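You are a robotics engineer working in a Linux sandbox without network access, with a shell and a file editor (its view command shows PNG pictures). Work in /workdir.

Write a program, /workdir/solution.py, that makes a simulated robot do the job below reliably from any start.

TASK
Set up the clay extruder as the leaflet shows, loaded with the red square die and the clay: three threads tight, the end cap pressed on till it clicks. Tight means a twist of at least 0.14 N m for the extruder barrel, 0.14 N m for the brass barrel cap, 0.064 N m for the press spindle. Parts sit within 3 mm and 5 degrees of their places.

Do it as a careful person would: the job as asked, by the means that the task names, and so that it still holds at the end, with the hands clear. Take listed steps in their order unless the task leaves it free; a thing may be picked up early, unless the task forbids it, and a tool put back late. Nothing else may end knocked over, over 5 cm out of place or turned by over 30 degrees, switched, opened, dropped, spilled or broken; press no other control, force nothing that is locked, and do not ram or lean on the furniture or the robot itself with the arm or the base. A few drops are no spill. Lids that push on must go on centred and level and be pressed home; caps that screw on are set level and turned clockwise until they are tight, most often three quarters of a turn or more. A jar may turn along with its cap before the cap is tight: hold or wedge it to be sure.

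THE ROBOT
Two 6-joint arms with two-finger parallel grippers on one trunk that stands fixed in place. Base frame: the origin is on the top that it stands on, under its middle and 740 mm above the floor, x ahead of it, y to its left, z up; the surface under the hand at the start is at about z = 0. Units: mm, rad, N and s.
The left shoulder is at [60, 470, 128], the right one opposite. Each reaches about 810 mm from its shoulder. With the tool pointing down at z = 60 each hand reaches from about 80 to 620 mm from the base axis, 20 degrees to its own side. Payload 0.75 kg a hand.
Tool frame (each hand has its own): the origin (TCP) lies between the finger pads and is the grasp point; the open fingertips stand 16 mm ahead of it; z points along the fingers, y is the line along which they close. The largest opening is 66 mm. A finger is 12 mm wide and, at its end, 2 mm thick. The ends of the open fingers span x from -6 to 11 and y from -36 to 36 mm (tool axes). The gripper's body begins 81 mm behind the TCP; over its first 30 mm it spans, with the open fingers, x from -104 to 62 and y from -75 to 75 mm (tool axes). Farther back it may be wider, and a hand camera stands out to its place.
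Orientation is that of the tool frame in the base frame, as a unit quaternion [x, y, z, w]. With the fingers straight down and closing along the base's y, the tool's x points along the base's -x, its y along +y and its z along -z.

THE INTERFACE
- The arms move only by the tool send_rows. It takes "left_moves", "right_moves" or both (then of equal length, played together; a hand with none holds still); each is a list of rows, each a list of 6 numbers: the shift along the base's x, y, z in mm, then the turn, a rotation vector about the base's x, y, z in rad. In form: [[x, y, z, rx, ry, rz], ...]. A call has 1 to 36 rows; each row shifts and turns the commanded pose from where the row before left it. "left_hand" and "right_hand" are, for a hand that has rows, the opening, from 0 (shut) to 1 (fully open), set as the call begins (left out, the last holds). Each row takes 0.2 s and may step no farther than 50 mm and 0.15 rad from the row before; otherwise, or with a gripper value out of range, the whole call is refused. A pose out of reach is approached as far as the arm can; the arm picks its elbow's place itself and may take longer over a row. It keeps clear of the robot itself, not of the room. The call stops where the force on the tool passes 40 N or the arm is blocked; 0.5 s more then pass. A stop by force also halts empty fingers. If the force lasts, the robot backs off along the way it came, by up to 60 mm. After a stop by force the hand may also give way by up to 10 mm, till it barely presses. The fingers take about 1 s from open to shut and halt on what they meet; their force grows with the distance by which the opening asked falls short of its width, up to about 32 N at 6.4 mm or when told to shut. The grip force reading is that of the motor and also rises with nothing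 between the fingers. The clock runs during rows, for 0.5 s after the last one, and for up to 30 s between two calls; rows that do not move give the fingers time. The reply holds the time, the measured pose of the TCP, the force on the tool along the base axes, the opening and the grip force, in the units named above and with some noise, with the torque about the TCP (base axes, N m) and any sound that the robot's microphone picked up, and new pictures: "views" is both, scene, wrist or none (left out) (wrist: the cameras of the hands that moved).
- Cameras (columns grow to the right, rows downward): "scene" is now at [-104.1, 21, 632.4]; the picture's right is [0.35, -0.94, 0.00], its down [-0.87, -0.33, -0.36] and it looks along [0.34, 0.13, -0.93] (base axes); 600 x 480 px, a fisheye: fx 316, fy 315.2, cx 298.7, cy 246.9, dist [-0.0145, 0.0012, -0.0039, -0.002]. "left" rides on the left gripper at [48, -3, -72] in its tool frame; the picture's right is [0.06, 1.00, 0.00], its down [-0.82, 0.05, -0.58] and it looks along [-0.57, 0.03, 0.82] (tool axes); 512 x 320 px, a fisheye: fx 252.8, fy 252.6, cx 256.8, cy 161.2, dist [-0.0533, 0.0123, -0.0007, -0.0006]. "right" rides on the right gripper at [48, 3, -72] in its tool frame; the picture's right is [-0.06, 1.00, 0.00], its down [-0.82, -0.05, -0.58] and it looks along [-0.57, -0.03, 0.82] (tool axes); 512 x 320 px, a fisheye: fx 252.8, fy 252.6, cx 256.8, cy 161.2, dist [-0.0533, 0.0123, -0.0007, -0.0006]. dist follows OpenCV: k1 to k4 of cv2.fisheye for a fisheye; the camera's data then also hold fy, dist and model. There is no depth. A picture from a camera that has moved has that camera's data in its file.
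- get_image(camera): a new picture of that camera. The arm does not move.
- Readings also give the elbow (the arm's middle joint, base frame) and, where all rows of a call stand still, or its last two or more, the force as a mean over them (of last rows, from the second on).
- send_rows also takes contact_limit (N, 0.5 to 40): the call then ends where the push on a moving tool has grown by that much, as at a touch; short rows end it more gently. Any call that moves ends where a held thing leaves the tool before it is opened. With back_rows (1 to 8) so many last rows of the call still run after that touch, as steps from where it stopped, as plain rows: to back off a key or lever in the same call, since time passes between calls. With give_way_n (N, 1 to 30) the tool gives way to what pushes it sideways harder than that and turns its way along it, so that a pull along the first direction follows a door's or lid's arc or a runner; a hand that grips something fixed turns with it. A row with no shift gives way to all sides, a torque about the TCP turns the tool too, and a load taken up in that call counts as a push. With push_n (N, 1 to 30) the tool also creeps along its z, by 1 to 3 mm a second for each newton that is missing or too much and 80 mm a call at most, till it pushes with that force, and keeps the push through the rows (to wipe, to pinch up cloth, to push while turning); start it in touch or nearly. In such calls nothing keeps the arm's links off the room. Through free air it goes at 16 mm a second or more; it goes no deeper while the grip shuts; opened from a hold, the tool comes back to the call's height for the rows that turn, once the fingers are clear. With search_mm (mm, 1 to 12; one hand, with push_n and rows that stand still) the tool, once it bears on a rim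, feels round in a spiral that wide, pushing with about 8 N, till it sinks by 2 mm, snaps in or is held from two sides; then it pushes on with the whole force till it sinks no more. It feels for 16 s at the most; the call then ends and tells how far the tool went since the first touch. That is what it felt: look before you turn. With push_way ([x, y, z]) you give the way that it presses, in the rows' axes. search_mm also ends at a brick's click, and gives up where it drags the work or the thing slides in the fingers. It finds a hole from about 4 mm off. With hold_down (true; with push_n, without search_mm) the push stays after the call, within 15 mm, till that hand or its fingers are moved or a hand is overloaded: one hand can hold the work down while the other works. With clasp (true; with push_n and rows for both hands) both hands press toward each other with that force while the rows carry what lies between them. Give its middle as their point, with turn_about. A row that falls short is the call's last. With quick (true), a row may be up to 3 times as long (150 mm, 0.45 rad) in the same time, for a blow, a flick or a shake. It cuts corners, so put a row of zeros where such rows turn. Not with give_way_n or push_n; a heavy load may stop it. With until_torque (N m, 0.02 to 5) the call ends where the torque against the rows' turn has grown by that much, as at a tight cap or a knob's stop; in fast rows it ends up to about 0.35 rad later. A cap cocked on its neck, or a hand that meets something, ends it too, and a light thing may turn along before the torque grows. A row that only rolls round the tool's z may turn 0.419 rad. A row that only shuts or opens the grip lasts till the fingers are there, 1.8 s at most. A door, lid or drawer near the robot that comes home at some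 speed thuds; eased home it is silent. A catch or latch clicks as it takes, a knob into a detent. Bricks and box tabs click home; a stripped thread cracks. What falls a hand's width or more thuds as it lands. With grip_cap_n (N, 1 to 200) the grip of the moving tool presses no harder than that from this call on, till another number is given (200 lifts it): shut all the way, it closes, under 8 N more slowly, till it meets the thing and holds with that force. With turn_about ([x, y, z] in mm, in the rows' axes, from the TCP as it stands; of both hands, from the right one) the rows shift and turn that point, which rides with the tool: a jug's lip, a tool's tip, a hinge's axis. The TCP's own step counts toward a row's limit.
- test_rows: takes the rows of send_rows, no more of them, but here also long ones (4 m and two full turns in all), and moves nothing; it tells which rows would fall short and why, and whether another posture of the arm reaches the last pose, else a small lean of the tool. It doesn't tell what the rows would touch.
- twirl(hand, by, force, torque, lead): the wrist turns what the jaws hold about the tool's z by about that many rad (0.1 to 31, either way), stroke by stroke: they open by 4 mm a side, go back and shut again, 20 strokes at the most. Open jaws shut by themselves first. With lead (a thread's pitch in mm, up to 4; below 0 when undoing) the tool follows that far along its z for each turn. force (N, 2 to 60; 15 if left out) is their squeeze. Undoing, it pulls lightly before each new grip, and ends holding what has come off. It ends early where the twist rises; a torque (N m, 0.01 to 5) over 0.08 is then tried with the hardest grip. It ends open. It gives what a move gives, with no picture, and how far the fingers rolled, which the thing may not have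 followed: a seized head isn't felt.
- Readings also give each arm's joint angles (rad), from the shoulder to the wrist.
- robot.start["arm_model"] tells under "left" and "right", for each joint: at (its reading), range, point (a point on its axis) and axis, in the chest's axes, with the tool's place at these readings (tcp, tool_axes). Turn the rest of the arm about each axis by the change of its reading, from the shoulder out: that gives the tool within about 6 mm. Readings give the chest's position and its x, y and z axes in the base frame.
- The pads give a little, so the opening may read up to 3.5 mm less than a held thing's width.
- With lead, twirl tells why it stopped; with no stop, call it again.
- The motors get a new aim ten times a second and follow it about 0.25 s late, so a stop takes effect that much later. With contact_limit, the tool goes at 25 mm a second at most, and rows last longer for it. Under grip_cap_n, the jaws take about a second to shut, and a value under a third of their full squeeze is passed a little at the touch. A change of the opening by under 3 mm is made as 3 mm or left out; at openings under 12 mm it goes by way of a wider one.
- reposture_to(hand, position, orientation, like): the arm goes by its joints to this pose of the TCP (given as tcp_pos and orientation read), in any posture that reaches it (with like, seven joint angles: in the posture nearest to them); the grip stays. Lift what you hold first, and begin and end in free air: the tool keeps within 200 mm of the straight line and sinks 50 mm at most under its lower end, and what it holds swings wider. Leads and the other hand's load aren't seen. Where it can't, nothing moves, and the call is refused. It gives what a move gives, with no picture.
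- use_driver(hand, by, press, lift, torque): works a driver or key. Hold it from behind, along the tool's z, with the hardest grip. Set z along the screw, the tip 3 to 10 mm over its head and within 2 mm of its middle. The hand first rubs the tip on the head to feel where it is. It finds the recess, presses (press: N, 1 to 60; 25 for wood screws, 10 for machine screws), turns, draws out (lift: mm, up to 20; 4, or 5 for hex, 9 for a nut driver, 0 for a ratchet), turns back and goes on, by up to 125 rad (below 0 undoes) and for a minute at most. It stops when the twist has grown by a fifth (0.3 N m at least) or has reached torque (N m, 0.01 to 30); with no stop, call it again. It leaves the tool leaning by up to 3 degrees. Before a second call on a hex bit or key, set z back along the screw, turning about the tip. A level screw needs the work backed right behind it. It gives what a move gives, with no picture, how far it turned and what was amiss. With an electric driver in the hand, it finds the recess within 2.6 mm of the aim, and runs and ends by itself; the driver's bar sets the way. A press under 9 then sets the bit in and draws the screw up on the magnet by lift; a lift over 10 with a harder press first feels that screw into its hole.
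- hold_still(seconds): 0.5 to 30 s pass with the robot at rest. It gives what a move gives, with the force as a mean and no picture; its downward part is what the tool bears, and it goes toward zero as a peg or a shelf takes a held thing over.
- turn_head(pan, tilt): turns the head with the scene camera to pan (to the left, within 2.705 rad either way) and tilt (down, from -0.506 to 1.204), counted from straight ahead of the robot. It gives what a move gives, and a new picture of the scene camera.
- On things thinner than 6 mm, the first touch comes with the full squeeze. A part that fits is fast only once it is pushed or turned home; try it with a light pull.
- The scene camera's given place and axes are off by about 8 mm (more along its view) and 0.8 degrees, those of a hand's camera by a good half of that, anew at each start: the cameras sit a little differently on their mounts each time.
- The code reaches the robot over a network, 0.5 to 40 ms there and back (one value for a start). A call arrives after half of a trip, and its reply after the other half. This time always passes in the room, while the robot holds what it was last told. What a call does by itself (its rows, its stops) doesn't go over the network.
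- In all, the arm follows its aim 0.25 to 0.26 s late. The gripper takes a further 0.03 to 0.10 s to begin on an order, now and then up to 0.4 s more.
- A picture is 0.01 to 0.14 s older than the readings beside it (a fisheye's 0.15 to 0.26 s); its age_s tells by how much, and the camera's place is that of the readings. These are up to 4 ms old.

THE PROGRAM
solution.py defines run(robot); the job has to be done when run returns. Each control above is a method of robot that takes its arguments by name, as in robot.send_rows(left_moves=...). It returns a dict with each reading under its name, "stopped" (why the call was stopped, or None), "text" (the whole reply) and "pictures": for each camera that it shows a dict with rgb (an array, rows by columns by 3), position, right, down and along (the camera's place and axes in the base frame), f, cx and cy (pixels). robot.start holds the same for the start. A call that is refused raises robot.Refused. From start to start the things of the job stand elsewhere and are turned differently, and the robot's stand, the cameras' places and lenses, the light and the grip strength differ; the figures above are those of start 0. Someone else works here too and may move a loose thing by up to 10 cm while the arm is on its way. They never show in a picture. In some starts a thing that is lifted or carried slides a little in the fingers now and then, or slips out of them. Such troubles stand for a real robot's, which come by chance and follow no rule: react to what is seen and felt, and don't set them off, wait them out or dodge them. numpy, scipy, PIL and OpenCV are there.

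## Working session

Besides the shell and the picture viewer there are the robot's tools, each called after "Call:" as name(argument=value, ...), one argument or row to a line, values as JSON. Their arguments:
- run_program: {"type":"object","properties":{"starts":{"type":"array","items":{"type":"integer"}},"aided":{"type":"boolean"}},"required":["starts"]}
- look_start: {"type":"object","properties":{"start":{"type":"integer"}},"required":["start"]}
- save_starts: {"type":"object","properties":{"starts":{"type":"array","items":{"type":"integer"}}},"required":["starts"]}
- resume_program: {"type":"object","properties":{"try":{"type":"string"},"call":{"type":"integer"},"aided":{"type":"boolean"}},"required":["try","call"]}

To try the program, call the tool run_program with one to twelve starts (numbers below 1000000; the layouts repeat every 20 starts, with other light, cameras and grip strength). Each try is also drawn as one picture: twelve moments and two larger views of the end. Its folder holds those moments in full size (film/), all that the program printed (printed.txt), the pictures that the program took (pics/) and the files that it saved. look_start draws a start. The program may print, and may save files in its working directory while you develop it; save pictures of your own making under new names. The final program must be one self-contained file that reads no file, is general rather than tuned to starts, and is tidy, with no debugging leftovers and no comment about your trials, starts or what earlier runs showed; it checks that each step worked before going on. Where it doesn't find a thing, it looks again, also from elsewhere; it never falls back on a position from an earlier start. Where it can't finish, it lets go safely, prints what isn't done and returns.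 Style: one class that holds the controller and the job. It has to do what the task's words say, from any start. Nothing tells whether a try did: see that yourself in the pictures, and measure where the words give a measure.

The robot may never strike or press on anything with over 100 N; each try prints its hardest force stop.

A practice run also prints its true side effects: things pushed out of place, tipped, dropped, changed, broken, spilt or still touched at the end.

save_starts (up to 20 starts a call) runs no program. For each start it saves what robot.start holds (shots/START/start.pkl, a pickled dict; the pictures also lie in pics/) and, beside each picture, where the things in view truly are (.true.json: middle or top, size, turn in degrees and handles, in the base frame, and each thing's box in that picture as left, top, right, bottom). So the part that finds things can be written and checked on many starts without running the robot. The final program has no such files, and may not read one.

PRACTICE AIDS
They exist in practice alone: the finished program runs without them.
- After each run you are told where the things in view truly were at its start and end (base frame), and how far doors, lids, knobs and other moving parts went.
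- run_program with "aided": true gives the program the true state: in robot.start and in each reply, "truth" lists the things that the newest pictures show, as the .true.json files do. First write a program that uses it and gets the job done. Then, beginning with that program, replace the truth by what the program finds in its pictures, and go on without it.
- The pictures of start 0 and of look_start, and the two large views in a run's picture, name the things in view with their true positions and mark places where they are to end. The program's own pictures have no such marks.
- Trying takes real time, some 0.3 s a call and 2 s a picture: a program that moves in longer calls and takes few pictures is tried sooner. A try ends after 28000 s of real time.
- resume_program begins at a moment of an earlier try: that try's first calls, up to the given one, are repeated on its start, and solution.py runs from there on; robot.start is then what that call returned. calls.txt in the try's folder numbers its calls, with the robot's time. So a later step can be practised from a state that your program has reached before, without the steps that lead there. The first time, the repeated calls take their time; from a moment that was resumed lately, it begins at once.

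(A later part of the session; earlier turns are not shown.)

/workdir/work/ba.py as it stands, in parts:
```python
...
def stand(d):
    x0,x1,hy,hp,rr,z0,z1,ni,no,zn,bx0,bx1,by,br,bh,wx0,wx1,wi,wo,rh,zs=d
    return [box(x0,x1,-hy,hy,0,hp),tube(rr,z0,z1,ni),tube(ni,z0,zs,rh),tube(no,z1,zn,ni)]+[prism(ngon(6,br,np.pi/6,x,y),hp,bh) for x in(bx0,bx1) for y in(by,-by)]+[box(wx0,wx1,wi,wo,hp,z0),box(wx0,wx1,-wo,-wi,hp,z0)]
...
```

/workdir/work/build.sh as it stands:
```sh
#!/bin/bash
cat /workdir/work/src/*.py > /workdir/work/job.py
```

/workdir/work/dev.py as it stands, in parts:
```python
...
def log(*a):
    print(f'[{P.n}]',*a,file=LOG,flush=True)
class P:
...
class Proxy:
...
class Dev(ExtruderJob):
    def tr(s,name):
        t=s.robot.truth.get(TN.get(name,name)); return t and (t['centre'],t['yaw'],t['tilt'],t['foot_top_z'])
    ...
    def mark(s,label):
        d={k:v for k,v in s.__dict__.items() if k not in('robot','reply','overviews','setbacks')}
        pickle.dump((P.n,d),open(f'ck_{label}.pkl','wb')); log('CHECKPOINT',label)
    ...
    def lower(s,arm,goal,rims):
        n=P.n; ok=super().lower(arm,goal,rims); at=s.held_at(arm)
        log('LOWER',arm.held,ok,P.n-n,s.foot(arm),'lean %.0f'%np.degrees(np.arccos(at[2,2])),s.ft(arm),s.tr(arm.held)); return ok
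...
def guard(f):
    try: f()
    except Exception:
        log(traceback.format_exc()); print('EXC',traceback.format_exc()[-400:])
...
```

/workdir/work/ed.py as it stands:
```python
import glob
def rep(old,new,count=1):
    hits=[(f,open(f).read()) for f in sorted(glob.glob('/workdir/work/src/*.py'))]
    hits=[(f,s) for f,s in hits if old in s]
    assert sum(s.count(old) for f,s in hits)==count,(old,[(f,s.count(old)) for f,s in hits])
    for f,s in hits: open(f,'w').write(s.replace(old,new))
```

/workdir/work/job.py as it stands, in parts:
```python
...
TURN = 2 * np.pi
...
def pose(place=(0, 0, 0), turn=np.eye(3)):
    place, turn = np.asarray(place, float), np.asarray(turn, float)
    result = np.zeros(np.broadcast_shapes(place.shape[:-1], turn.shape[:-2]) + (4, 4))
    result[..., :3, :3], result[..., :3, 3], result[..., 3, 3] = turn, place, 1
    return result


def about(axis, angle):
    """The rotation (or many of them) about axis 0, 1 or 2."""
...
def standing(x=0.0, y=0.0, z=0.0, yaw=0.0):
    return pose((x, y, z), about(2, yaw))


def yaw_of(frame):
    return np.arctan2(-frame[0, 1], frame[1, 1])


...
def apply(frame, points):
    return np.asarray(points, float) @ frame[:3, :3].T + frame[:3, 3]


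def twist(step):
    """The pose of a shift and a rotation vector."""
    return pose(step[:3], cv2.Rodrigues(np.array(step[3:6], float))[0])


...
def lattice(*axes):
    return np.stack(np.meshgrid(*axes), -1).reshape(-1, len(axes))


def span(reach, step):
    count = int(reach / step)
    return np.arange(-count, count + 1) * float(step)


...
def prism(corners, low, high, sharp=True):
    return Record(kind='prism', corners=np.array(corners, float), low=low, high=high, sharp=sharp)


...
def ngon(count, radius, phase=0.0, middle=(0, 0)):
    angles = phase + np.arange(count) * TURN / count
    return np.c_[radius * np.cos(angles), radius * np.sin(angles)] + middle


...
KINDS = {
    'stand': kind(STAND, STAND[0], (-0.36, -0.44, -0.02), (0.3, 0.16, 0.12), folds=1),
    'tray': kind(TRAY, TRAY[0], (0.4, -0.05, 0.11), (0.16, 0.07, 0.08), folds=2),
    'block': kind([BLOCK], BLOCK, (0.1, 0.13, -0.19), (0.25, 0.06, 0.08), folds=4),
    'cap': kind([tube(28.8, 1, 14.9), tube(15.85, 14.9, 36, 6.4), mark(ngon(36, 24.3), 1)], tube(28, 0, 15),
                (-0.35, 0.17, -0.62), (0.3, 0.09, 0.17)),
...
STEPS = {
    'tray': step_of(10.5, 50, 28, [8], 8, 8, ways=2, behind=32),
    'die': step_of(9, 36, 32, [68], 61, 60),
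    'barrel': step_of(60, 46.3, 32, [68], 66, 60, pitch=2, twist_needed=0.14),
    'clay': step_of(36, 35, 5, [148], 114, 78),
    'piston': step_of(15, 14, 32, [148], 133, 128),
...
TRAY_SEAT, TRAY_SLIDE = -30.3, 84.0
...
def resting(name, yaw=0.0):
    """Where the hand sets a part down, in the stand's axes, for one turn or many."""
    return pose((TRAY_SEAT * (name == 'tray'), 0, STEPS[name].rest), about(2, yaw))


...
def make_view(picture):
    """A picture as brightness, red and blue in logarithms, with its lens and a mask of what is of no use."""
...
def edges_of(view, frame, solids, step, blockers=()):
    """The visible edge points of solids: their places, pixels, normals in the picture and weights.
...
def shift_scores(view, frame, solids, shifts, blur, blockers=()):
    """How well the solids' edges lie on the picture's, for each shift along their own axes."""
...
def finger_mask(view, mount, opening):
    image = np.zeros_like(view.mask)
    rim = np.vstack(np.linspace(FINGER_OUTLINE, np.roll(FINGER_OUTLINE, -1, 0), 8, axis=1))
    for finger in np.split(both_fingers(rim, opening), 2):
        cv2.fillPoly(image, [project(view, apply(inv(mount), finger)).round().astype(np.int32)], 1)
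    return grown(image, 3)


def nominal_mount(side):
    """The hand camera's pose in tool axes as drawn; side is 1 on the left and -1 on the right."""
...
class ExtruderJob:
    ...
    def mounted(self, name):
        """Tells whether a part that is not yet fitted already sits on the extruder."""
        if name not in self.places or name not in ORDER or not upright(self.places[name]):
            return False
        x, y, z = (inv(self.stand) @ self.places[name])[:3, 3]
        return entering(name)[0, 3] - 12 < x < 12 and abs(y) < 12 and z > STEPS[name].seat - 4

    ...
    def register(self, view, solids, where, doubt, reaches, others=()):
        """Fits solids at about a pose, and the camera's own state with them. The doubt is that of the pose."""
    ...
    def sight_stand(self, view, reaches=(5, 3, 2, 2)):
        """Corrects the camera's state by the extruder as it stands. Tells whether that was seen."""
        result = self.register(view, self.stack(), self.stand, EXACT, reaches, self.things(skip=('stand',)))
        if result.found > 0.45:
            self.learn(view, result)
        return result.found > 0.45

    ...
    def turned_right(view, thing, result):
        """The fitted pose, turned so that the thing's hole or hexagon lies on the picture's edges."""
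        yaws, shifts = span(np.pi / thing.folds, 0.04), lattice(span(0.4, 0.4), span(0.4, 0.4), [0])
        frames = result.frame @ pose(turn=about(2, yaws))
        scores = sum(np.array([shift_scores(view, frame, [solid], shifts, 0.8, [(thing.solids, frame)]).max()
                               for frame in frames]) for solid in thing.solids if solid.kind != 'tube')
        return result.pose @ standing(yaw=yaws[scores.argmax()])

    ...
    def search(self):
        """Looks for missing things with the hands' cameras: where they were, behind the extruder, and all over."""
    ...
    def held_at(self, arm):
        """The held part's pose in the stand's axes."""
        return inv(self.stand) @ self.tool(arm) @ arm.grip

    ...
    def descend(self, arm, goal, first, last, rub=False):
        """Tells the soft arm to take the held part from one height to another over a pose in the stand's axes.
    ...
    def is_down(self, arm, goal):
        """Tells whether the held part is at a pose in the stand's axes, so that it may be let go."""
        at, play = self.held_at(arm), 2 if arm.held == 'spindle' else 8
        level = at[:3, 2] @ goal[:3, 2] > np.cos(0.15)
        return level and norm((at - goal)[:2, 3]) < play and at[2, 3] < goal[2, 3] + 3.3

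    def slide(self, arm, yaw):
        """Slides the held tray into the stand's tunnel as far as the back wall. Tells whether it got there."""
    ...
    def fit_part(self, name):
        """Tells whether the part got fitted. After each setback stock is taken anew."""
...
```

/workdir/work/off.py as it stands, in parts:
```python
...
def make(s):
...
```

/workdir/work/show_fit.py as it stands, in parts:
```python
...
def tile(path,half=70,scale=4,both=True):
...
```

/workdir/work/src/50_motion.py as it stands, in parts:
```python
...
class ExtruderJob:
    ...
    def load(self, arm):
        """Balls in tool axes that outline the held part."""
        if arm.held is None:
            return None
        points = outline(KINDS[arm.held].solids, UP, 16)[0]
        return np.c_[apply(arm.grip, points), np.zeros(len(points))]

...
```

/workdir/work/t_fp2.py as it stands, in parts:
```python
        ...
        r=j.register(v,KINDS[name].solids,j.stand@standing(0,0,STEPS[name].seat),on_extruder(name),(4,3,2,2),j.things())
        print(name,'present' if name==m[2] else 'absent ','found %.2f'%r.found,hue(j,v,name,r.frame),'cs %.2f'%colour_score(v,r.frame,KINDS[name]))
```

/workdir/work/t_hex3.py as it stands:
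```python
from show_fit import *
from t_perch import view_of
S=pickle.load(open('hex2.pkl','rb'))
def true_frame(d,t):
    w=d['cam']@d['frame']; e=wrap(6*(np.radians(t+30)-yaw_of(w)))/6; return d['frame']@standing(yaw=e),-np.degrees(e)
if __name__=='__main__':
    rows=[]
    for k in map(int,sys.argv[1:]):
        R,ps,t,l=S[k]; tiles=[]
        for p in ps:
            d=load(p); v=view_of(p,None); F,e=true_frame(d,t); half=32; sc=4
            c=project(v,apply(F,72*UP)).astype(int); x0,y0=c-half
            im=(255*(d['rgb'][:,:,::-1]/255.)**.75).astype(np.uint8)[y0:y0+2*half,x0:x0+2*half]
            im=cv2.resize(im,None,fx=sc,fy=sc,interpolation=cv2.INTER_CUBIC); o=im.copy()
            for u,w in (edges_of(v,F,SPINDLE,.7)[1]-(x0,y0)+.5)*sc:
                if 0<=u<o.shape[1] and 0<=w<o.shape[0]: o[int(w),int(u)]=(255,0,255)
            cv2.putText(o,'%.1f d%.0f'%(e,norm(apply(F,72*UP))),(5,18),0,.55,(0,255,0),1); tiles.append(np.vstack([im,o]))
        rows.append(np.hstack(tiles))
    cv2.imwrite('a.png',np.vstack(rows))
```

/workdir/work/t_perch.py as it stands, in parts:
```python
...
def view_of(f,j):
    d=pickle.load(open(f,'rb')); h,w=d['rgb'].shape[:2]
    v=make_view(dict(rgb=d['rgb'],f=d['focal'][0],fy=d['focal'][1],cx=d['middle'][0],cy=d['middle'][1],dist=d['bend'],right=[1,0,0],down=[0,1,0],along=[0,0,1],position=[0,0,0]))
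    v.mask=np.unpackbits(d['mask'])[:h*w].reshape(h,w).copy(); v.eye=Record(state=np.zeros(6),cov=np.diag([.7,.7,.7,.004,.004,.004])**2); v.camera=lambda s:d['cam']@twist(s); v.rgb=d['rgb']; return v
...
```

View /workdir/work/a.png

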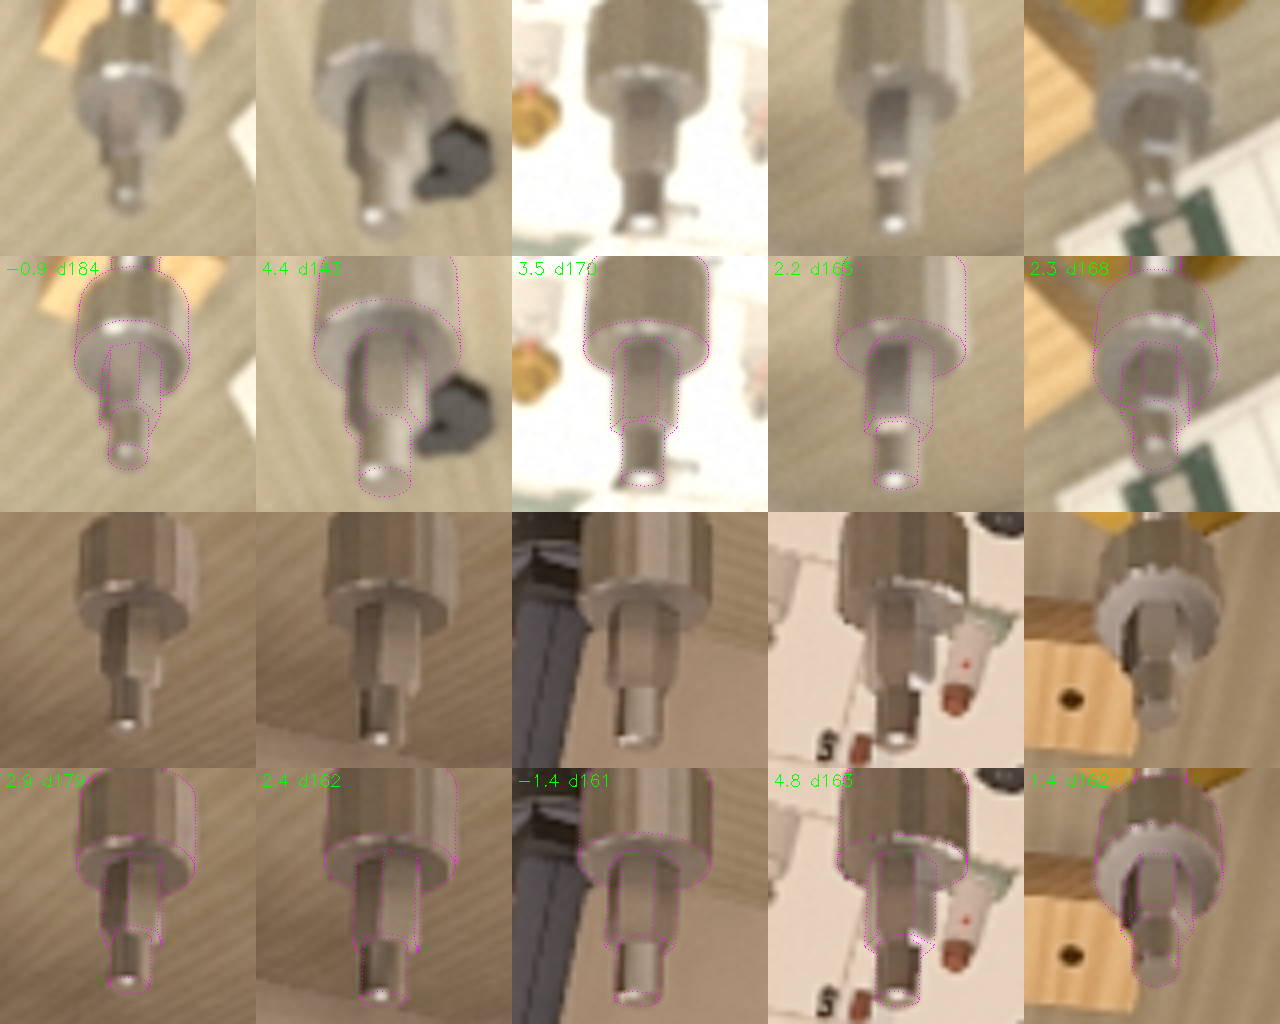

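```bash
cd /workdir/work && export OMP_NUM_THREADS=1 OPENBLAS_NUM_THREADS=1 && cat > t_hex4.py <<'E'
from t_hex3 import *
np.set_printoptions(precision=1,suppress=True,linewidth=200)
yaws=np.radians(np.arange(-30,30,1.0)); res={}; per=[]
for R,ps,t,l in S:
    curves={}; es=[]
    for p in ps:
        d=load(p); v=view_of(p,None); F,e=true_frame(d,t); es.append(e); per.append((norm(apply(F,72*UP)),e,np.degrees(np.arccos(-(inv(F)[2,3]-72)/norm(apply(F,72*UP))*-1))))
        for key,blur,sh in (('b.8',.8,lattice(span(.4,.4),span(.4,.4),[0])),('b.5 0',.5,np.zeros((1,3))),('b.8 0',.8,np.zeros((1,3))),('b.5',.5,lattice(span(.2,.2),span(.2,.2),[0]))):
            fr=F@pose(turn=about(2,yaws))
            curves.setdefault(key,[]).append([shift_scores(v,f,[SPINDLE[2]],sh,blur,[(SPINDLE,f)]).max() for f in fr])
    res.setdefault('median',[]).append(np.median(es)); res.setdefault('trim',[]).append(np.mean(np.sort(es)[1:-1]))
    for k,c in curves.items():
        c=np.sum(c,0); c=sum(np.roll(c,i)*np.exp(-i*i/18) for i in range(-8,9)); res.setdefault(k,[]).append(np.degrees(yaws[c.argmax()]))
for k,e in res.items(): e=np.array(e); print(k,'mean %.2f rms %.2f max %.1f'%(e.mean(),np.sqrt((e**2).mean()),abs(e).max()))
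per=np.array(per)
for lo,hi in ((0,150),(150,165),(165,175),(175,300)):
    m=(per[:,0]>=lo)&(per[:,0]<hi); print('dist',lo,hi,m.sum(),'median %.1f mad %.1f'%(np.median(per[m,1]),1.48*np.median(abs(per[m,1]-np.median(per[m,1])))))
for lo,hi in ((0,40),(40,50),(50,60),(60,70),(70,100)):
    m=(per[:,2]>=lo)&(per[:,2]<hi); 
    if m.any(): print('zenith',lo,hi,m.sum(),'median %.1f mad %.1f'%(np.median(per[m,1]),1.48*np.median(abs(per[m,1]-np.median(per[m,1])))))
E
timeout 500 python3 t_hex4.py; sed -n 140,299p src/50_motion.py
```

```text
median mean 0.93 rms 1.60 max 3.2
trim mean 1.01 rms 1.62 max 3.1
b.8 mean 1.03 rms 2.60 max 6.0
b.5 0 mean 0.46 rms 1.62 max 5.0
b.8 0 mean 0.68 rms 2.02 max 5.0
b.5 mean 0.84 rms 2.07 max 5.0
dist 0 150 94 median 0.9 mad 2.1
dist 150 165 59 median 1.2 mad 2.8
dist 165 175 13 median 2.2 mad 3.2
dist 175 300 19 median 0.4 mad 1.8
zenith 0 40 28 median 0.4 mad 2.5
zenith 40 50 23 median 0.2 mad 1.6
zenith 50 60 20 median 0.9 mad 2.8
zenith 60 70 114 median 1.3 mad 2.5
        if arm.held == 'end cap' and any(sound in str(self.reply.get('heard')) for sound in ('snap', 'click')):
            self.fastened.add(arm.held)
        for step in map(twist, rows):
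            arm.command = pose(step[:3, 3] + arm.command[:3, 3], step[:3, :3] @ arm.command[:3, :3])
        stopped = self.reply['stopped'] or next((key for key in self.reply if 'out of reach' in key), None)
        if stopped:
            arm.way, arm.bias, arm.anchored = np.zeros(6), np.zeros(6), False
            arm.command = self.aim(arm, self.posture(arm))
            if arm.held is not None and 'left the tool' in stopped:
                raise RuntimeError(f'the {arm.held} has slipped out of the fingers')
        return stopped

    def follow(self, arm, path, ease=1, push=0.0, **options):
        """Moves through the postures. The command leads each joint by its sag and its friction.

        With push the soft joints are wound up on the way, till the tool presses down with that force.
        """
        last, before, rows = self.posture(arm), arm.command, []
        rates = self.tool(arm)[:3, :3] @ slopes(lambda some: self.tool(arm, some), last)[:3]
        wound = -push * rates[2] / 1000 / STIFFNESS
        for joints in path:
            moving = abs(joints - last) > 0.0007
            arm.way, last = np.where(moving, np.sign(joints - last), arm.way), np.where(moving, joints, last)
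            after = self.aim(arm, last, wound)
            step = row_between(before, after)
            count = ease + int(max(norm(step[:3]) / 48, norm(step[3:]) / 0.145))
            rows += [step / count] * count
            before = after
        rows.append(STILL)
        for first in range(0, len(rows), 36):
            stopped = self.send(arm, rows[first:first + 36], **options)
            if stopped:
                return stopped
        return None

    def falls_short(self, arm, path):
        """Asks the robot whether its own body or its reach would keep the arm off a path."""
        commands = [arm.command] + [self.aim(arm, joints) for joints in path]
        rows = [row_between(before, after).tolist() for before, after in zip(commands, commands[1:])]
        return any('fall short' in key for key in self.robot.test_rows(**{arm.name + '_moves': rows}))

    def lag(self, arm):
        """How far each joint trails its command beyond what sag and friction explain."""
        joints = self.posture(arm)
        return inverse(arm.shoulder, arm.command) - joints - lead(joints, arm.way) - arm.bias

    def glide(self, arm, path, ease=1):
        """Follows a path that is meant to be free, and learns what is left of the joints' lag."""
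        stopped = self.follow(arm, path, ease)
        if stopped:
            raise RuntimeError(f'the {arm.name} arm was stopped: {stopped}')
        if arm.anchored:
            arm.bias = arm.bias + self.lag(arm)
            arm.bias /= max(1, abs(arm.bias).max() / 0.06)
        else:
            arm.command = self.aim(arm, self.posture(arm))

    def relax(self, arm):
        """Takes the push off the hand where it is. If that lifts the hand, it is brought down again."""
        joints, arm.way = self.posture(arm), np.zeros(6)
        self.follow(arm, [joints], ease=2)
        lift = (self.tool(arm) - self.tool(arm, joints))[2, 3]
        if lift > 2:
            self.follow(arm, [self.postures(arm, raised(self.tool(arm, joints), -lift))], ease=2)

    def line(self, arm, goal, pace):
        """The postures of a straight way to the goal in steps of so many mm."""
        start = self.tool(arm)
        way = untwist(inv(start) @ goal)
        count = 1 + int(max(norm(way[:3]) / pace, norm(way[3:]) / 0.1))
        path = self.postures(arm, np.array([start @ twist(way * (i + 1) / count) for i in range(count)]))
        if not within_range(path, -0.1).all():
            raise RuntimeError(f'the {arm.name} arm cannot reach along its way')
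        return path

    def rise(self, arm, height, pace=8):
        """Lifts the hand straight up, as far of the height as it reaches."""
        tools = pose(np.outer(np.linspace(0, height, 1 + int(np.ceil(height / pace)))[1:], UP)) @ self.tool(arm)
        path = self.postures(arm, tools)
        self.glide(arm, path[np.cumprod(within_range(path, -0.03)) > 0])

    def settle(self, arm, goal, point=PINCH, tolerance=0.8):
        """Brings a point of the tool over its place at the goal.

        The last millimetres are left to the wrist, which hops there, since its joints stick at small steps.
        """
        for _ in range(7):
            joints = self.posture(arm)
            now = self.tool(arm, joints) @ pose(point)
            miss, lean = apply(goal, point) - now[:3, 3], untwist(goal @ inv(now))[3:]
            if norm(miss[:2]) > 3 or abs(miss[2]) > 2.5 or norm(lean) > 0.025:
                step = self.postures(arm, goal) - joints
                self.glide(arm, [joints + step * (abs(step) > 0.002)], ease=3)
            elif norm(miss[:2]) > tolerance:
                rates = now[:2, :3] @ slopes(lambda some: self.tool(arm, some) @ pose(point), joints)[:3, 3:5]
                trimmed = joints + np.r_[0, 0, 0, np.linalg.solve(rates, miss[:2]), 0]
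                self.glide(arm, [trimmed + WRIST_HOP, trimmed + WRIST_HOP, trimmed])
            else:
                break

    def leg(self, arm, start, end, pace):
        """Postures from start to end, by the joints, about so many mm apart."""
        rough = self.tool(arm, np.linspace(start, end, 6))
        length = norm(np.diff(rough[:, :3, 3], axis=0), axis=1).sum()
        turn = abs(end - start)[[0, 3, 5]].sum()
        return np.linspace(start, end, 2 + int(max(length, 200 * turn) / pace))[1:]

    def travel(self, arm, goal):
        """Goes to a posture by the shortest way that keeps the hand well clear of everything, and the links clear."""
        start, load, opening = self.posture(arm), self.load(arm), self.opening(arm)
        obstacles = self.obstacles(arm) + [(TABLE, pose()), (ROUND_HAND, pose(self.tool(self.other(arm))[:3, 3]))]
        ends = self.tool(arm, np.array([start, goal]))
        end_gaps = self.clearance(arm, [start, goal], opening, obstacles, load, 22)

        def shortfall(first, last):
            path = self.leg(arm, first, last, 20)
            apart = norm(self.tool(arm, path)[:, None, :3, 3] - ends[:, :3, 3], axis=2)
            wanted = np.minimum(30, (end_gaps - 3 + 0.25 * apart).min(1))
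            return max(0, (wanted - self.clearance(arm, path, opening, obstacles, load, 22)).max())

        def detours(joints, tool, swerves):
            inward = np.r_[arm.shoulder[:2] - tool[:2, 3], 0]
            moves = lattice((0, 35, 80, 130, 190, 250), (0, 70, 140, 220, -90))[1:] @ [UP, inward / norm(inward)]
            vias = np.vstack([self.postures(arm, pose(moves) @ tool), joints + swerves])
            return [(joints, 0)] + [(via, shortfall(joints, via)) for via in vias[within_range(vias)]]

        def length(way):
            return norm(np.diff(self.tool(arm, np.array(way))[:, :3, 3], axis=0), axis=1).sum()

        best, least = [start, goal], shortfall(start, goal)
        for allowed, swerves in ((0, SWERVES[:0]), (8, SWERVES)):
            if least <= allowed:
                break
            outward, homeward = detours(start, ends[0], swerves), detours(goal, ends[1], swerves)
            options = [([start, first, last, goal], max(a, b)) for first, a in outward for last, b in homeward]
            for way, short in sorted(options, key=lambda option: length(option[0])):
                if short < least:
                    short = max(short, shortfall(way[1], way[2]))
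                    if short < least:
                        best, least = way, short
        path = np.vstack([self.leg(arm, a, b, 28) for a, b in zip(best, best[1:])])
        if least > 15 and self.clearance(arm, path, opening, obstacles, load, 22).min() < 5:
            raise RuntimeError(f'the {arm.name} arm has no free way')
        arm.bias = np.zeros(6)
        self.glide(arm, path)

    def park(self, arm):
        goal = self.postures(arm, arm.home)
        if abs(goal - self.posture(arm)).max() > 0.15:
            self.travel(arm, goal)
        if not arm.anchored:
            arm.command, arm.anchored = forward(arm.shoulder, goal)[0], True
            self.reply = self.robot.reposture_to(
                hand=arm.name, position=arm.command[:3, 3].tolist(), like=list(self.reply[arm.name + '_joint angles']),
                orientation=Rotation.from_matrix(arm.command[:3, :3]).as_quat().tolist())

    def set_fingers(self, arm, opening, **options):
        options[arm.name + '_hand'] = float(np.clip(opening / FULL_OPENING, 0, 1))
        self.send(arm, [STILL], **options)
```

```bash
cd /workdir/work && export OMP_NUM_THREADS=1 OPENBLAS_NUM_THREADS=1 && cat > t_315.py <<'E'
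from off import *
import cv2
from PIL import Image
d='/workdir/runs/052_start315/pics/'
j=make(15); j.places={}
for n,y in (('tray',0),('die',0),('barrel',0),('cap',0)): j.fitted[n]=standing(TRAY_SEAT*(n=='tray'),0,STEPS[n].seat)
ims=[]
for f in '526_left 528_left 531_left 533_left 535_left 571_right 589_left 595_left 611_left 615_left 621_left 629_left'.split():
    p=json.load(open(d+f+'.json')); p['rgb']=np.array(Image.open(d+f+'.png').convert('RGB')); v=make_view(p)
    v.eye=Record(state=np.zeros(6),cov=np.diag([6,6,6,.025,.025,.025])**2); v.camera=lambda s,v=v:v.given@twist(s)
    v.mask|=finger_mask(v,nominal_mount(1 if 'left' in f else -1),66 if f[:3] in '526 528 531 533 535 571 629' else 19)
    early=f<'540'; j.fitted.pop('spindle',0)
    if not early: j.fitted['spindle']=standing(0,0,162)
    ok=j.sight_stand(v,(12,9,7,5,3,2,2))
    n='spindle' if early else 'wheel'; y0=-16 if early else -40+90
    r=j.register(v,KINDS[n].solids,j.stand@standing(0,0,STEPS[n].seat,np.radians(y0)),(1.5,1.5,1,.01,.01,.1),(6,4,3,2,2))
    print(f,ok,n,'found %.2f'%r.found,'yaw - true end %.1f'%(np.degrees(yaw_of(r.pose))-y0))
    im=(255*(p['rgb'][:,:,::-1]/255.)**.75).astype(np.uint8).copy()
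    for u,w in edges_of(v,r.frame,KINDS[n].solids,2)[1]: im[int(w+.5)%320,int(u+.5)%512]=(255,0,255)
    ims.append(im)
cv2.imwrite('a.png',np.vstack([np.hstack(ims[6:9]),np.hstack(ims[9:12]),np.hstack([ims[5],ims[1],ims[2]])]))
E
python3 t_315.py
```

```text
526_left True spindle found 0.64 yaw - true end -0.5
528_left True spindle found 0.74 yaw - true end 0.7
531_left True spindle found 0.69 yaw - true end 1.5
533_left True spindle found 0.65 yaw - true end 4.5
535_left True spindle found 0.58 yaw - true end 1.3
571_right True wheel found 0.91 yaw - true end 0.0
589_left False wheel found 0.76 yaw - true end 2.1
595_left True wheel found 0.65 yaw - true end 1.9
611_left False wheel found 0.75 yaw - true end 2.3
615_left False wheel found 0.63 yaw - true end 1.9
621_left True wheel found 0.64 yaw - true end 2.2
629_left True wheel found 0.80 yaw - true end 0.2
```

View /workdir/work/a.png

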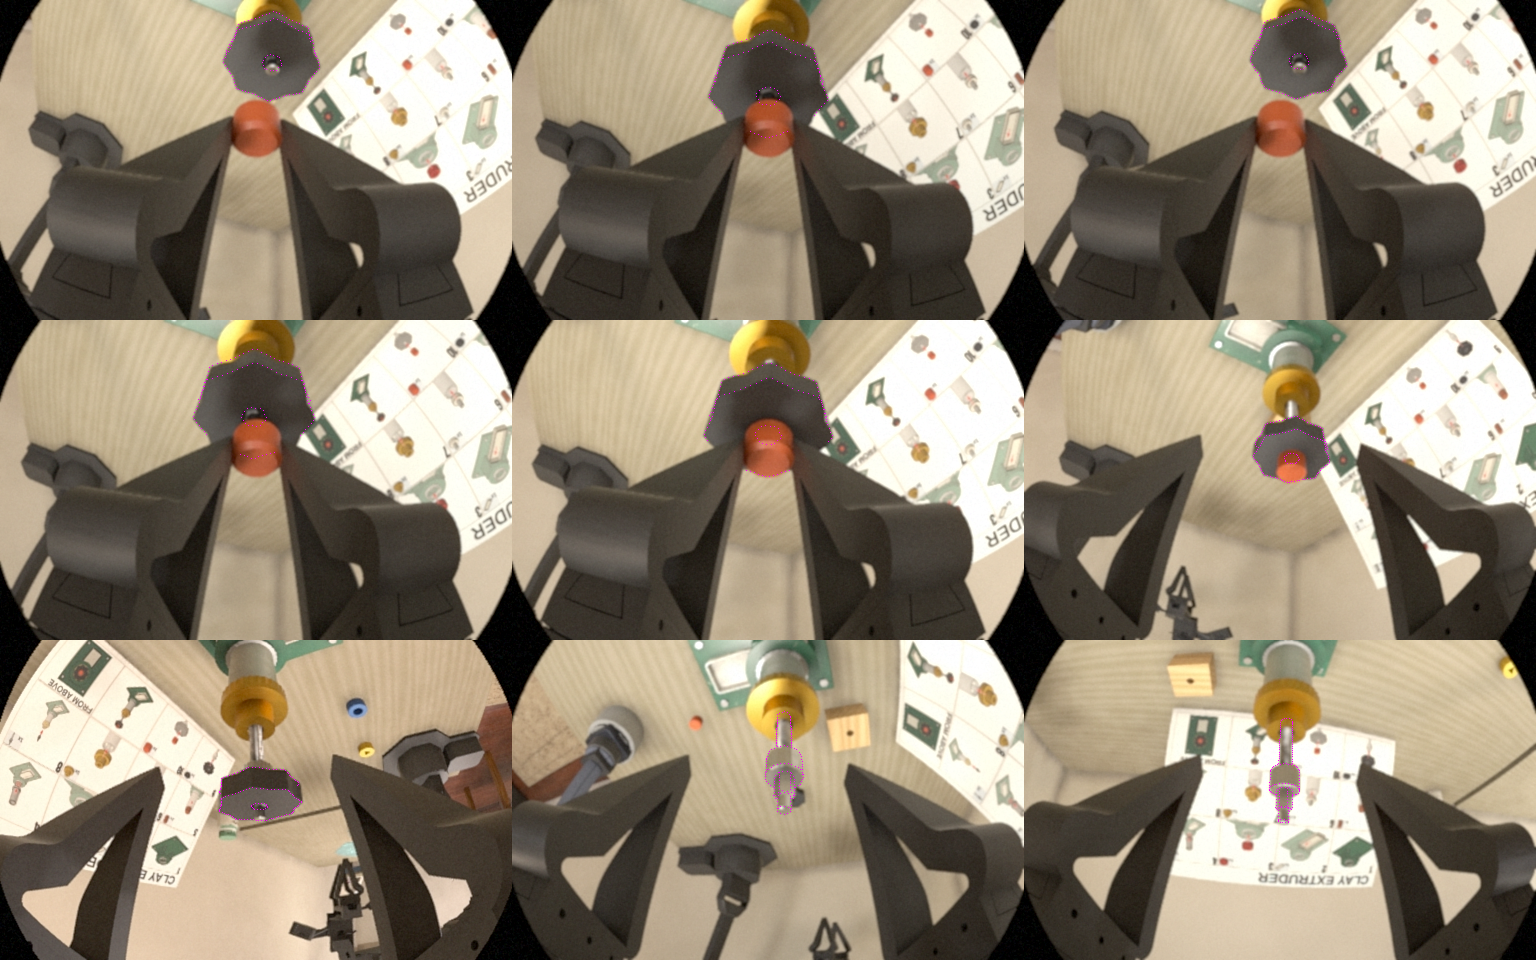

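```bash
cd /workdir/work && grep -h "INSPECT wheel" /workdir/runs/04[0-9]*/log.txt /workdir/runs/05*/log.txt | sed -E 's/.*\] \[ *[-0-9.]+ +[-0-9.]+ +([-0-9.]+) *\] truth.*/\1/' | sort -n | tr '\n' ' '; echo; grep -h "INSPECT die" /workdir/runs/04[0-9]*/log.txt /workdir/runs/05*/log.txt | python3 -c "
import sys,re
for l in sys.stdin:
    m=re.search(r'\] \[ *\S+ +\S+ +(\S+) *\] truth \(\[.*?\], (\S+),',l)
    if m: print('%s/%.0f'%(m[1],(float(m[2])+45)%90-45),end=' ')
"; echo; grep -h FINAL /workdir/runs/04[4-9]*/log.txt /workdir/runs/05*/log.txt | awk '{print ($6+405)%90-45}' | sort -n | uniq -c | tr '\n' ';'
```

```text
-29.5 -15.6 -15.5 -15.4 -15.2 -15. -14.8 -11.6 -1.3 -1.1 -0.9 -0.8 -0.7 -0.6 -0.5 -0.4 -0.3 -0.3 -0.2 -0.1 -0. 0. 0.1 0.1 0.1 0.1 0.1 0.1 0.2 0.3 0.4 0.5 0.6 1.1 1.8 14.9 15. 15. 15.4 16.9 29.8 
0.5/1 0.2/0 0.2/-1 0./1 0.7/0 0.1/0 1.2/0 0.9/0 -0.6/0 -0.1/0 2.4/3 0./0 0.7/0 -1.5/0 -0.2/0 -6.7/-7 1./0 -0./0 0.9/1 -0.1/0 1.5/0 2.2/1 -0.5/0 -0.4/-1 0.8/0 -0.4/0 -0.8/0 -0.1/0 -0.6/0 0.1/0 0.3/0 -2.5/-2 0.1/0 -0.1/1 0.2/0 -1.2/0 -0.2/0 0.4/0 41.3/1 -1.5/1 -0.6/0 1.2/0 0.8/-1 0.3/0 0.1/0 0./0 0.4/0 0.3/0 -0.4/-2 -0.1/0 -1.6/0 0.4/0 
      2 -2;      7 -1;     25 0;      5 1;      1 2;      1 3;
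```

```bash
cd /workdir/work && awk -F'[][]' '$2>=595 && $2<=640' /workdir/runs/044_start259/log.txt | cut -c1-210 | grep -v " go . \(travel\|settle\|rise\)"; grep -h "LOWER wheel" /workdir/runs/04[0-9]*/log.txt /workdir/runs/05*/log.txt | awk '{print $4,$5}' | sort | uniq -c | tr '\n' ';'; grep -h "TOOK wheel" /workdir/runs/04[0-9]*/log.txt /workdir/runs/05*/log.txt | python3 -c "
import sys,re
for l in sys.stdin:
    m=re.search(r'yaw (\S+) F.*\(\[.*?\], (\S+), (\d+)',l)
    if m: print('%.0f'%((float(m[1])-float(m[2])-90+30)%60-30),end=' ')
"
```

```text
[595]  fit 595_1 sight_stand found 0.89 merit 0.71 moved [ 0.2 -0.6 -0.2] [-0.2 -0.1  0.1]
[595]  fit 595_2 measure found 0.74 merit 0.54 moved [-0.1  0.1  0.2] [ 0.3 -0.2 -0.4]
[595]  fit 595_3 measure found 0.72 merit 0.54 moved [-0.   0.1  0.2] [ 0.1 -0.2 -1.8]
[595] YAWS [-0.4 -1.4  2.9  0.3  0.3] final 0.3
[595] INSPECT spindle [-0.1  0.3  0.6] [ 0.  -0.4  0.2] truth ([350.0, 30.0, 207.0], -85.0, 0, [162.0, 251.0]) stand [362.6  30. ]
[595] CHECKPOINT 595
[595] ADVANCE wheel t 1121.8
[599]  fit 599_1 sight_stand found 0.72 merit 0.47 moved [2.2 0.3 1.2] [ 0.2 -0.  -0.3]
[599]  fit 599_2 measure found 0.83 merit 0.64 moved [0.3 0.3 0.7] [-0.1  0.   2.1]
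[599]  fit 599_3 measure found 0.93 merit 0.68 moved [-0.3  0.   0.7] [0.  0.1 0.6]
[604]  fit 604_1 sight_stand found 0.45 merit 0.44 moved [-0.  -0.  -0.1] [-0. -0.  0.]
[604]  fit 604_2 measure found 0.85 merit 0.64 moved [0.9 0.6 0.8] [-0.1  0.2 -0.6]
[604]  fit 604_3 measure found 0.87 merit 0.65 moved [-0.1  0.   0.7] [-0.1  0.2  0.1]
[611]   go r take 3 at [ 327.2 -224.4   25.9] err [0.4 1.3 1.1] dq [ 2  0  4  0  3 -4]
[613] TOOK wheel right fit at [ 329.7 -225.7   -0. ] tilt 0.52 yaw 105 F[-0.3  1.   2.6] T[-0.1, 0.1, -0.09] open 56.9 grip 25.1 ([318.0, -225.0, 7.0], 105.0, 0, [0.0, 14.0])
[615]  fit 615_1 guess found 0.88 merit 0.60 moved [-0.1 -0.9  0.2] [-0.2 -0.1 -0.1]
[615]  fit 615_2 guess found 0.87 merit 0.64 moved [-0.  -1.   0.2] [-0.5 -0.5  0.1]
[615]  GRIP wheel est-true [11.7 -0.2  0. ] lean 0.4 true 0 at [ -34.  -257.1   24. ]
[617]  fit 617_1 guess found 0.82 merit 0.61 moved [-0.1 -1.  -0.6] [ 0.1 -0.   0. ]
[617]  fit 617_2 guess found 0.84 merit 0.61 moved [-0.1 -1.1 -0.7] [-0.1 -0.   0.2]
[617]  GRIP wheel est-true [10.5 -0.9  2. ] lean 0.5 true 1 at [ -1.2  -3.9 272. ]
[617]  fit 617_3 sight_stand found 0.63 merit 0.46 moved [-0.3 -0.2 -0.1] [-0.1 -0.1 -0. ]
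[618]   go r carry 3 at [363.9  28.1 280.8] err [2.5 0.5 0.7] dq [ -5 -14  27   5  14  -8]
[619]  fit 619_1 guess found 0.82 merit 0.61 moved [-0.1 -0.9 -0.6] [ 0.  -0.   0.1]
[619]  fit 619_2 guess found 0.87 merit 0.64 moved [-0.1 -1.2 -0.8] [-0.4 -0.1  0.1]
[619]  GRIP wheel est-true [11.  -1.5  1.3] lean 0.1 true 0 at [  2.4   0.5 259.3]
[619]  fit 619_3 sight_stand found 0.66 merit 0.46 moved [-0.3 -0.5  0.1] [-0.1 -0.  -0. ]
[621]  fit 621_1 guess found 0.82 merit 0.62 moved [-0.1 -0.9 -0.6] [-0. -0.  0.]
[621]  fit 621_2 guess found 0.86 merit 0.65 moved [-0.1 -1.1 -0.7] [-0.4 -0.1  0.2]
[621]  GRIP wheel est-true [12.  -1.   1.8] lean 0.6 true 1 at [  0.3  -0.  258.8]
[621]  fit 621_3 sight_stand found 0.68 merit 0.49 moved [ 0.1 -0.2  0.2] [-0.1 -0.   0. ]
[622]   go r lower 3 at [361.   28.3 274.1] err [-0.4  0.7 -1.1] dq [ 1  0 -5 -1 -5  2]
[625]   go r descend 7 at [361.1  28.  273.3] err [-0.3  0.5  4.6] dq [ 1  2  9 -2  2  6]
[626]   go r descend 18 at [362.5  27.5 268.4] err [ 1.1 -0.1 -0.3] dq [-3 -8 13  5 10 -4]
[627]   go r descend 7 at [361.2  28.2 265.4] err [-0.1  0.6  5.8] dq [ 2  4  8 -2 -1  0]
[628]   go r descend 18 at [361.3  28.4 265.5] err [-0.   0.8  5.8] dq [ 1  7  3 -1 -8  4]
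[629]   go r descend 18 at [362.3  28.6 265.8] err [-1.7  1.3  6.1] dq [ 1  3 12  7  3 -1]
[630]   go r descend 18 at [361.2  28.2 265.8] err [ 0.6 -0.2  6.2] dq [-2  8  3  2 -5 -3]
[631]   go r descend 18 at [359.9  27.3 259.1] err [-1.3  0.9 -0.5] dq [  2   6 -13   2 -13  -1]
[632]   go r descend 11 at [359.8  27.  253. ] err [-0.8 -1.1  7.3] dq [ 0 16 -7  0 -8 -1]
[633]   go r descend 18 at [360.   27.4 251.7] err [-0.7 -0.7  6. ] dq [ 0  7  7  3  6 -2]
[633] LOWER wheel True 12 [ -0.7  -0.5 230.1] lean 0 F[-5.  -7.3  6.4] T[-0.12, 0.11, -0.01] open 56.7 grip 23.8 ([350.0, 31.0, 235.0], 143.0, 1, [228.0, 243.0])
[634]   go r relax 1 at [359.9  27.4 251.6] err [-0.1 -0.  -0.1] dq [ 1  2 -4 -2 -3  1]
[638]  fit 638_1 sight_stand found 0.84 merit 0.62 moved [-0.3 -0.8 -0.2] [-0.2  0.1  0.1]
[638]  fit 638_2 measure found 0.86 merit 0.67 moved [ 0.3 -0.2  0.3] [-0.4  0.   5.1]
[638]  fit 638_3 measure found 0.88 merit 0.69 moved [ 0.1 -0.2 -0.1] [-0.2  0.   0.4]
[638] INSPECT wheel [ 0.2 -0.3  0.3] [ -0.5   0.1 -11.6] truth ([350.0, 30.0, 235.0], 144.0, 0, [228.0, 242.0]) stand [362.6  30. ]
[638] HEX wheel -11.0 144.0 -85.0 believed [65]
[638] CHECKPOINT 638
[638] ADVANCE end cap t 1209.1
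     20 True 1;      3 True 12;      2 True 13;     18 True 4;      6 True 5;      4 True 6;      3 True 7;      2 True 8;      3 True 9;-30 -28 -29 -29 -30 29 -30 -30 -30 -30 -29 -30 -30 -30 -30 -30 -30 -29 -30 -30 -29 -30 -29 -30 -30 -29 -29 -30 29 29 -30 -30 29 -30 29 29 -30 29 -29 -30 -30 -30 29 -30 -30 -30 -30 -29 -30 -30 -29 -29 -29 -29 29 -30 -30 -29 -30 1 -29 -29 -30 
```

```bash
cd /workdir/work && cat > e27.py <<'E'
from ed import rep
rep("""            result = self.register(view, thing.solids, self.turned_right(view, thing, result), doubt, (3, 2, 2), others)
""","""            folds = WHEEL_LOBES if name == 'wheel' and self.mounted(name) else thing.folds
            turned = self.turned_right(view, thing, result, folds)
            result = self.register(view, thing.solids, turned, doubt, (3, 2, 2), others)
""")
rep("""    def turned_right(view, thing, result):
        \"\"\"The fitted pose, turned so that the thing's hole or hexagon lies on the picture's edges.\"\"\"
        yaws, shifts = span(np.pi / thing.folds, 0.04),""","""    def turned_right(view, thing, result, folds):
        \"\"\"The fitted pose, turned so that the thing's hole, lobes or hexagon lie on the picture's edges.\"\"\"
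        yaws, shifts = span(np.pi / folds, 0.04),""")
rep("""WHEEL = [prism(ngon(16, np.tile([25.7, 28.8], 8)), 0, 14, sharp=False), mark(ngon(6, 6.05, TURN / 4), 14)]
""","""WHEEL_LOBES = 8
WHEEL = [prism(ngon(16, np.tile([25.7, 28.8], WHEEL_LOBES)), 0, 14, sharp=False), mark(ngon(6, 6.05, TURN / 4), 14)]
""")
rep("228, 228, ways=8)","228, 228, ways=WHEEL_LOBES)")
rep("(110, 125, 140, 160), 4):","(110, 125, 140, 160), 6):")
rep("""        if not askew and (name in self.fastened""","""        askew |= name == 'wheel' and name not in self.upset and 0.045 < abs(off[5]) < 0.23
        if not askew and (name in self.fastened""")
rep("""        name, step = arm.held, STEPS[arm.held]
        if name not in self.wound:
            if not (self.slide(arm, yaw) if name == 'tray' else self.lower(arm, resting(name, yaw), step.rims)):
""","""        name, step, goal = arm.held, STEPS[arm.held], resting(arm.held, yaw)
        if name not in self.wound:
            rims = [] if name == 'wheel' and self.is_down(arm, goal) else step.rims
            if not (self.slide(arm, yaw) if name == 'tray' else self.lower(arm, goal, rims)):
""")
E
python3 e27.py && ./build.sh && cat >> dev.py <<'E'
class WheelOff(Dev):
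    """dev test: leaves the wheel turned on its hexagon the first time"""
    once=True
    def let_go(s,arm,where):
        if arm.held=='wheel' and s.once and where[2,3]>200:
            s.once=False; rng=np.random.default_rng(P.n); a=rng.choice([-1,1])*rng.uniform(.06,.14); at=s.held_at(arm)
            s.descend(arm,resting('wheel',yaw_of(at)+a),at[2,3],226); log('TURNED',np.degrees(a))
        super().let_go(arm,where)
E
cat > ../solution.py <<'E'
import sys; sys.path.insert(0,'/workdir/work')
from dev import *
def run(robot):
    j=Dev(Proxy(robot))
    guard(lambda: (j.fit_part('tray'), j.fit_part('die'), log('END',j.tr('die'))))
E
sed -n 80,90p /workdir/runs/052_start328/calls.txt
```

```text
80 154.7 s send_rows
81 156.9 s send_rows
82 157.6 s send_rows
83 158.9 s send_rows
84 159.9 s send_rows
85 161.0 s send_rows
86 161.7 s send_rows
87 164.6 s send_rows
88 165.6 s turn_head
89 165.6 s get_image
90 178.3 s send_rows
```

Call:
resume_program(
  try="052_start328",
  call=87,
  aided=true,
)

```text
start 328: the program ran to its end; ended at 1286 s after 673 calls; force stops 0; side effects: none; picture: runs/054_start328/film.png
truly, at the start (base frame, mm): catch tray middle [271.0, 225.0, 9.0], turned -16.0 degrees; square die middle [112.0, 350.0, 9.0], turned -125.0 degrees; terracotta clay roll middle [34.0, 114.0, 25.0], turned -25.0 degrees; piston middle [107.0, 203.0, 16.0], turned -167.0 degrees; hand wheel middle [117.0, -265.0, 7.0], turned 73.0 degrees; extruder barrel middle [308.0, 449.0, 44.0], turned -176.0 degrees; brass barrel cap middle [347.0, -136.0, 18.0], turned 127.0 degrees; press spindle middle [231.0, -104.0, 51.0], turned -90.0 degrees; end cap middle [51.0, -104.0, 8.0], turned -13.0 degrees; spindle block middle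 [231.0, -104.0, 16.0], turned -90.0 degrees; leaflet middle [526.0, 94.0, 133.0], turned -86.0 degrees; round die middle [150.0, 280.0, 9.0], turned -90.0 degrees; triangle die middle [150.0, 420.0, 9.0], turned -90.0 degrees
truly, at the end (base frame, mm): catch tray middle [220.0, 79.0, 17.0], turned 91.0 degrees; square die middle [58.0, 351.0, 9.0], turned -124.0 degrees; terracotta clay roll middle [34.0, 114.0, 25.0], turned -25.0 degrees; piston middle [107.0, 203.0, 16.0], turned -167.0 degrees; hand wheel middle [117.0, -265.0, 7.0], turned 73.0 degrees; extruder barrel middle [308.0, 449.0, 44.0], turned -176.0 degrees; brass barrel cap middle [347.0, -136.0, 18.0], turned 127.0 degrees; press spindle middle [231.0, -104.0, 51.0], turned -90.0 degrees; end cap middle [51.0, -104.0, 8.0], turned -13.0 degrees; triangle die middle [150.0, 420.0, 9.0], turned -90.0 degrees; round die middle [150.0, 280.0, 9.0], turned -90.0 degrees; spindle block middle [231.0, -104.0, 16.0], turned -90.0 degrees
```

```bash
cd /workdir/work; grep "SETBACK\|ADVANCE\|UPSET\|EXAM\|TOOK\|INSPECT\|SURVEY\|STOP" /workdir/runs/054_start328/log.txt | cut -c1-200 | head -40; cut -d' ' -f4 /workdir/runs/054_start328/calls.txt | sort | uniq -c
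```

```text
[12] SURVEY missing ['tray']
[73] ADVANCE tray t 337.6
[78] SETBACK  the tray is not where it was < advance advance pick take take examine
[87] SURVEY missing []
[87] UPSET tray (array([218.8,  68.6,   9. ]), 0, -3) truth ([220.0, 79.0, 17.0], 90.0, 0, [8.0, 26.0])
[87] ADVANCE tray t 366.9
[89] EXAM tray [222.3  67.9  17.6] 2 1 truth ([220.0, 79.0, 17.0], 90.0, 0, [8.0, 26.0])
[107] TOOK tray left fit at [222.5  69.4   8.6] tilt 0.03 yaw -0 F[ 0.1 -0.3  1.1] T[-0.16, -0.06, 0.01] open 49.0 grip 25.4 ([220.0, 79.0, 17.0], 90.0, 0, [8.0, 26.0])
[126] INSPECT tray [ 0.2 -1.5 -0. ] [-0.  -0.   0.2] truth ([220.0, 79.0, 17.0], 91.0, 0, [8.0, 26.0]) stand [252.  70.]
[126] ADVANCE die t 441.3
[146] SETBACK  the die cannot be gripped where it stands < advance advance pick take take choose
[153] SURVEY missing []
[153] UPSET die (array([ 61.8, 342. ,  18. ]), 90, -115) truth ([58.0, 351.0, 9.0], -124.0, 0, [0.0, 18.0])
[153] ADVANCE die t 459.4
[155] EXAM die [ 61.2 342.4   9. ] 0 -1 truth ([58.0, 351.0, 9.0], -124.0, 0, [0.0, 18.0])
[175] SETBACK  the die cannot be gripped where it stands < advance advance pick take take choose
[182] SURVEY missing []
[182] UPSET die (array([ 63.9, 340.3,  18. ]), 90, 99) truth ([58.0, 351.0, 9.0], -124.0, 0, [0.0, 18.0])
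[182] ADVANCE die t 502.4
[184] EXAM die [ 61.1 342.4   9. ] 0 -1 truth ([58.0, 351.0, 9.0], -124.0, 0, [0.0, 18.0])
[204] SETBACK  the die cannot be gripped where it stands < advance advance pick take take choose
[211] SURVEY missing []
[211] UPSET die (array([ 63.7, 340.6,  18. ]), 90, 99) truth ([58.0, 351.0, 9.0], -124.0, 0, [0.0, 18.0])
[211] ADVANCE die t 542.9
[213] EXAM die [ 58.5 342.2  19. ] 100 11 truth ([58.0, 351.0, 9.0], -124.0, 0, [0.0, 18.0])
[233] SETBACK  the die cannot be gripped where it stands < advance advance pick take take choose
[240] SURVEY missing []
[240] UPSET die (array([ 60.6, 342.3,  18.1]), 90, -105) truth ([58.0, 351.0, 9.0], -124.0, 0, [0.0, 18.0])
[240] ADVANCE die t 629.4
[242] EXAM die [ 61.4 342.8   9. ] 0 -1 truth ([58.0, 351.0, 9.0], -124.0, 0, [0.0, 18.0])
[262] SETBACK  the die cannot be gripped where it stands < advance advance pick take take choose
[269] SURVEY missing []
[269] UPSET die (array([ 63.8, 340.5,  18. ]), 90, 99) truth ([58.0, 351.0, 9.0], -124.0, 0, [0.0, 18.0])
[269] ADVANCE die t 667.9
[271] EXAM die [ 61.7 342.4   9. ] 0 -1 truth ([58.0, 351.0, 9.0], -124.0, 0, [0.0, 18.0])
[291] SETBACK  the die cannot be gripped where it stands < advance advance pick take take choose
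[298] SURVEY missing []
[298] UPSET die (array([ 63.7, 340.3,  18. ]), 90, 99) truth ([58.0, 351.0, 9.0], -124.0, 0, [0.0, 18.0])
[298] ADVANCE die t 710.3
[300] EXAM die [ 58.6 342.5  18.7] 98 10 truth ([58.0, 351.0, 9.0], -124.0, 0, [0.0, 18.0])
     25 get_image
      5 reposture_to
    327 send_rows
    378 test_rows
     25 turn_head
```

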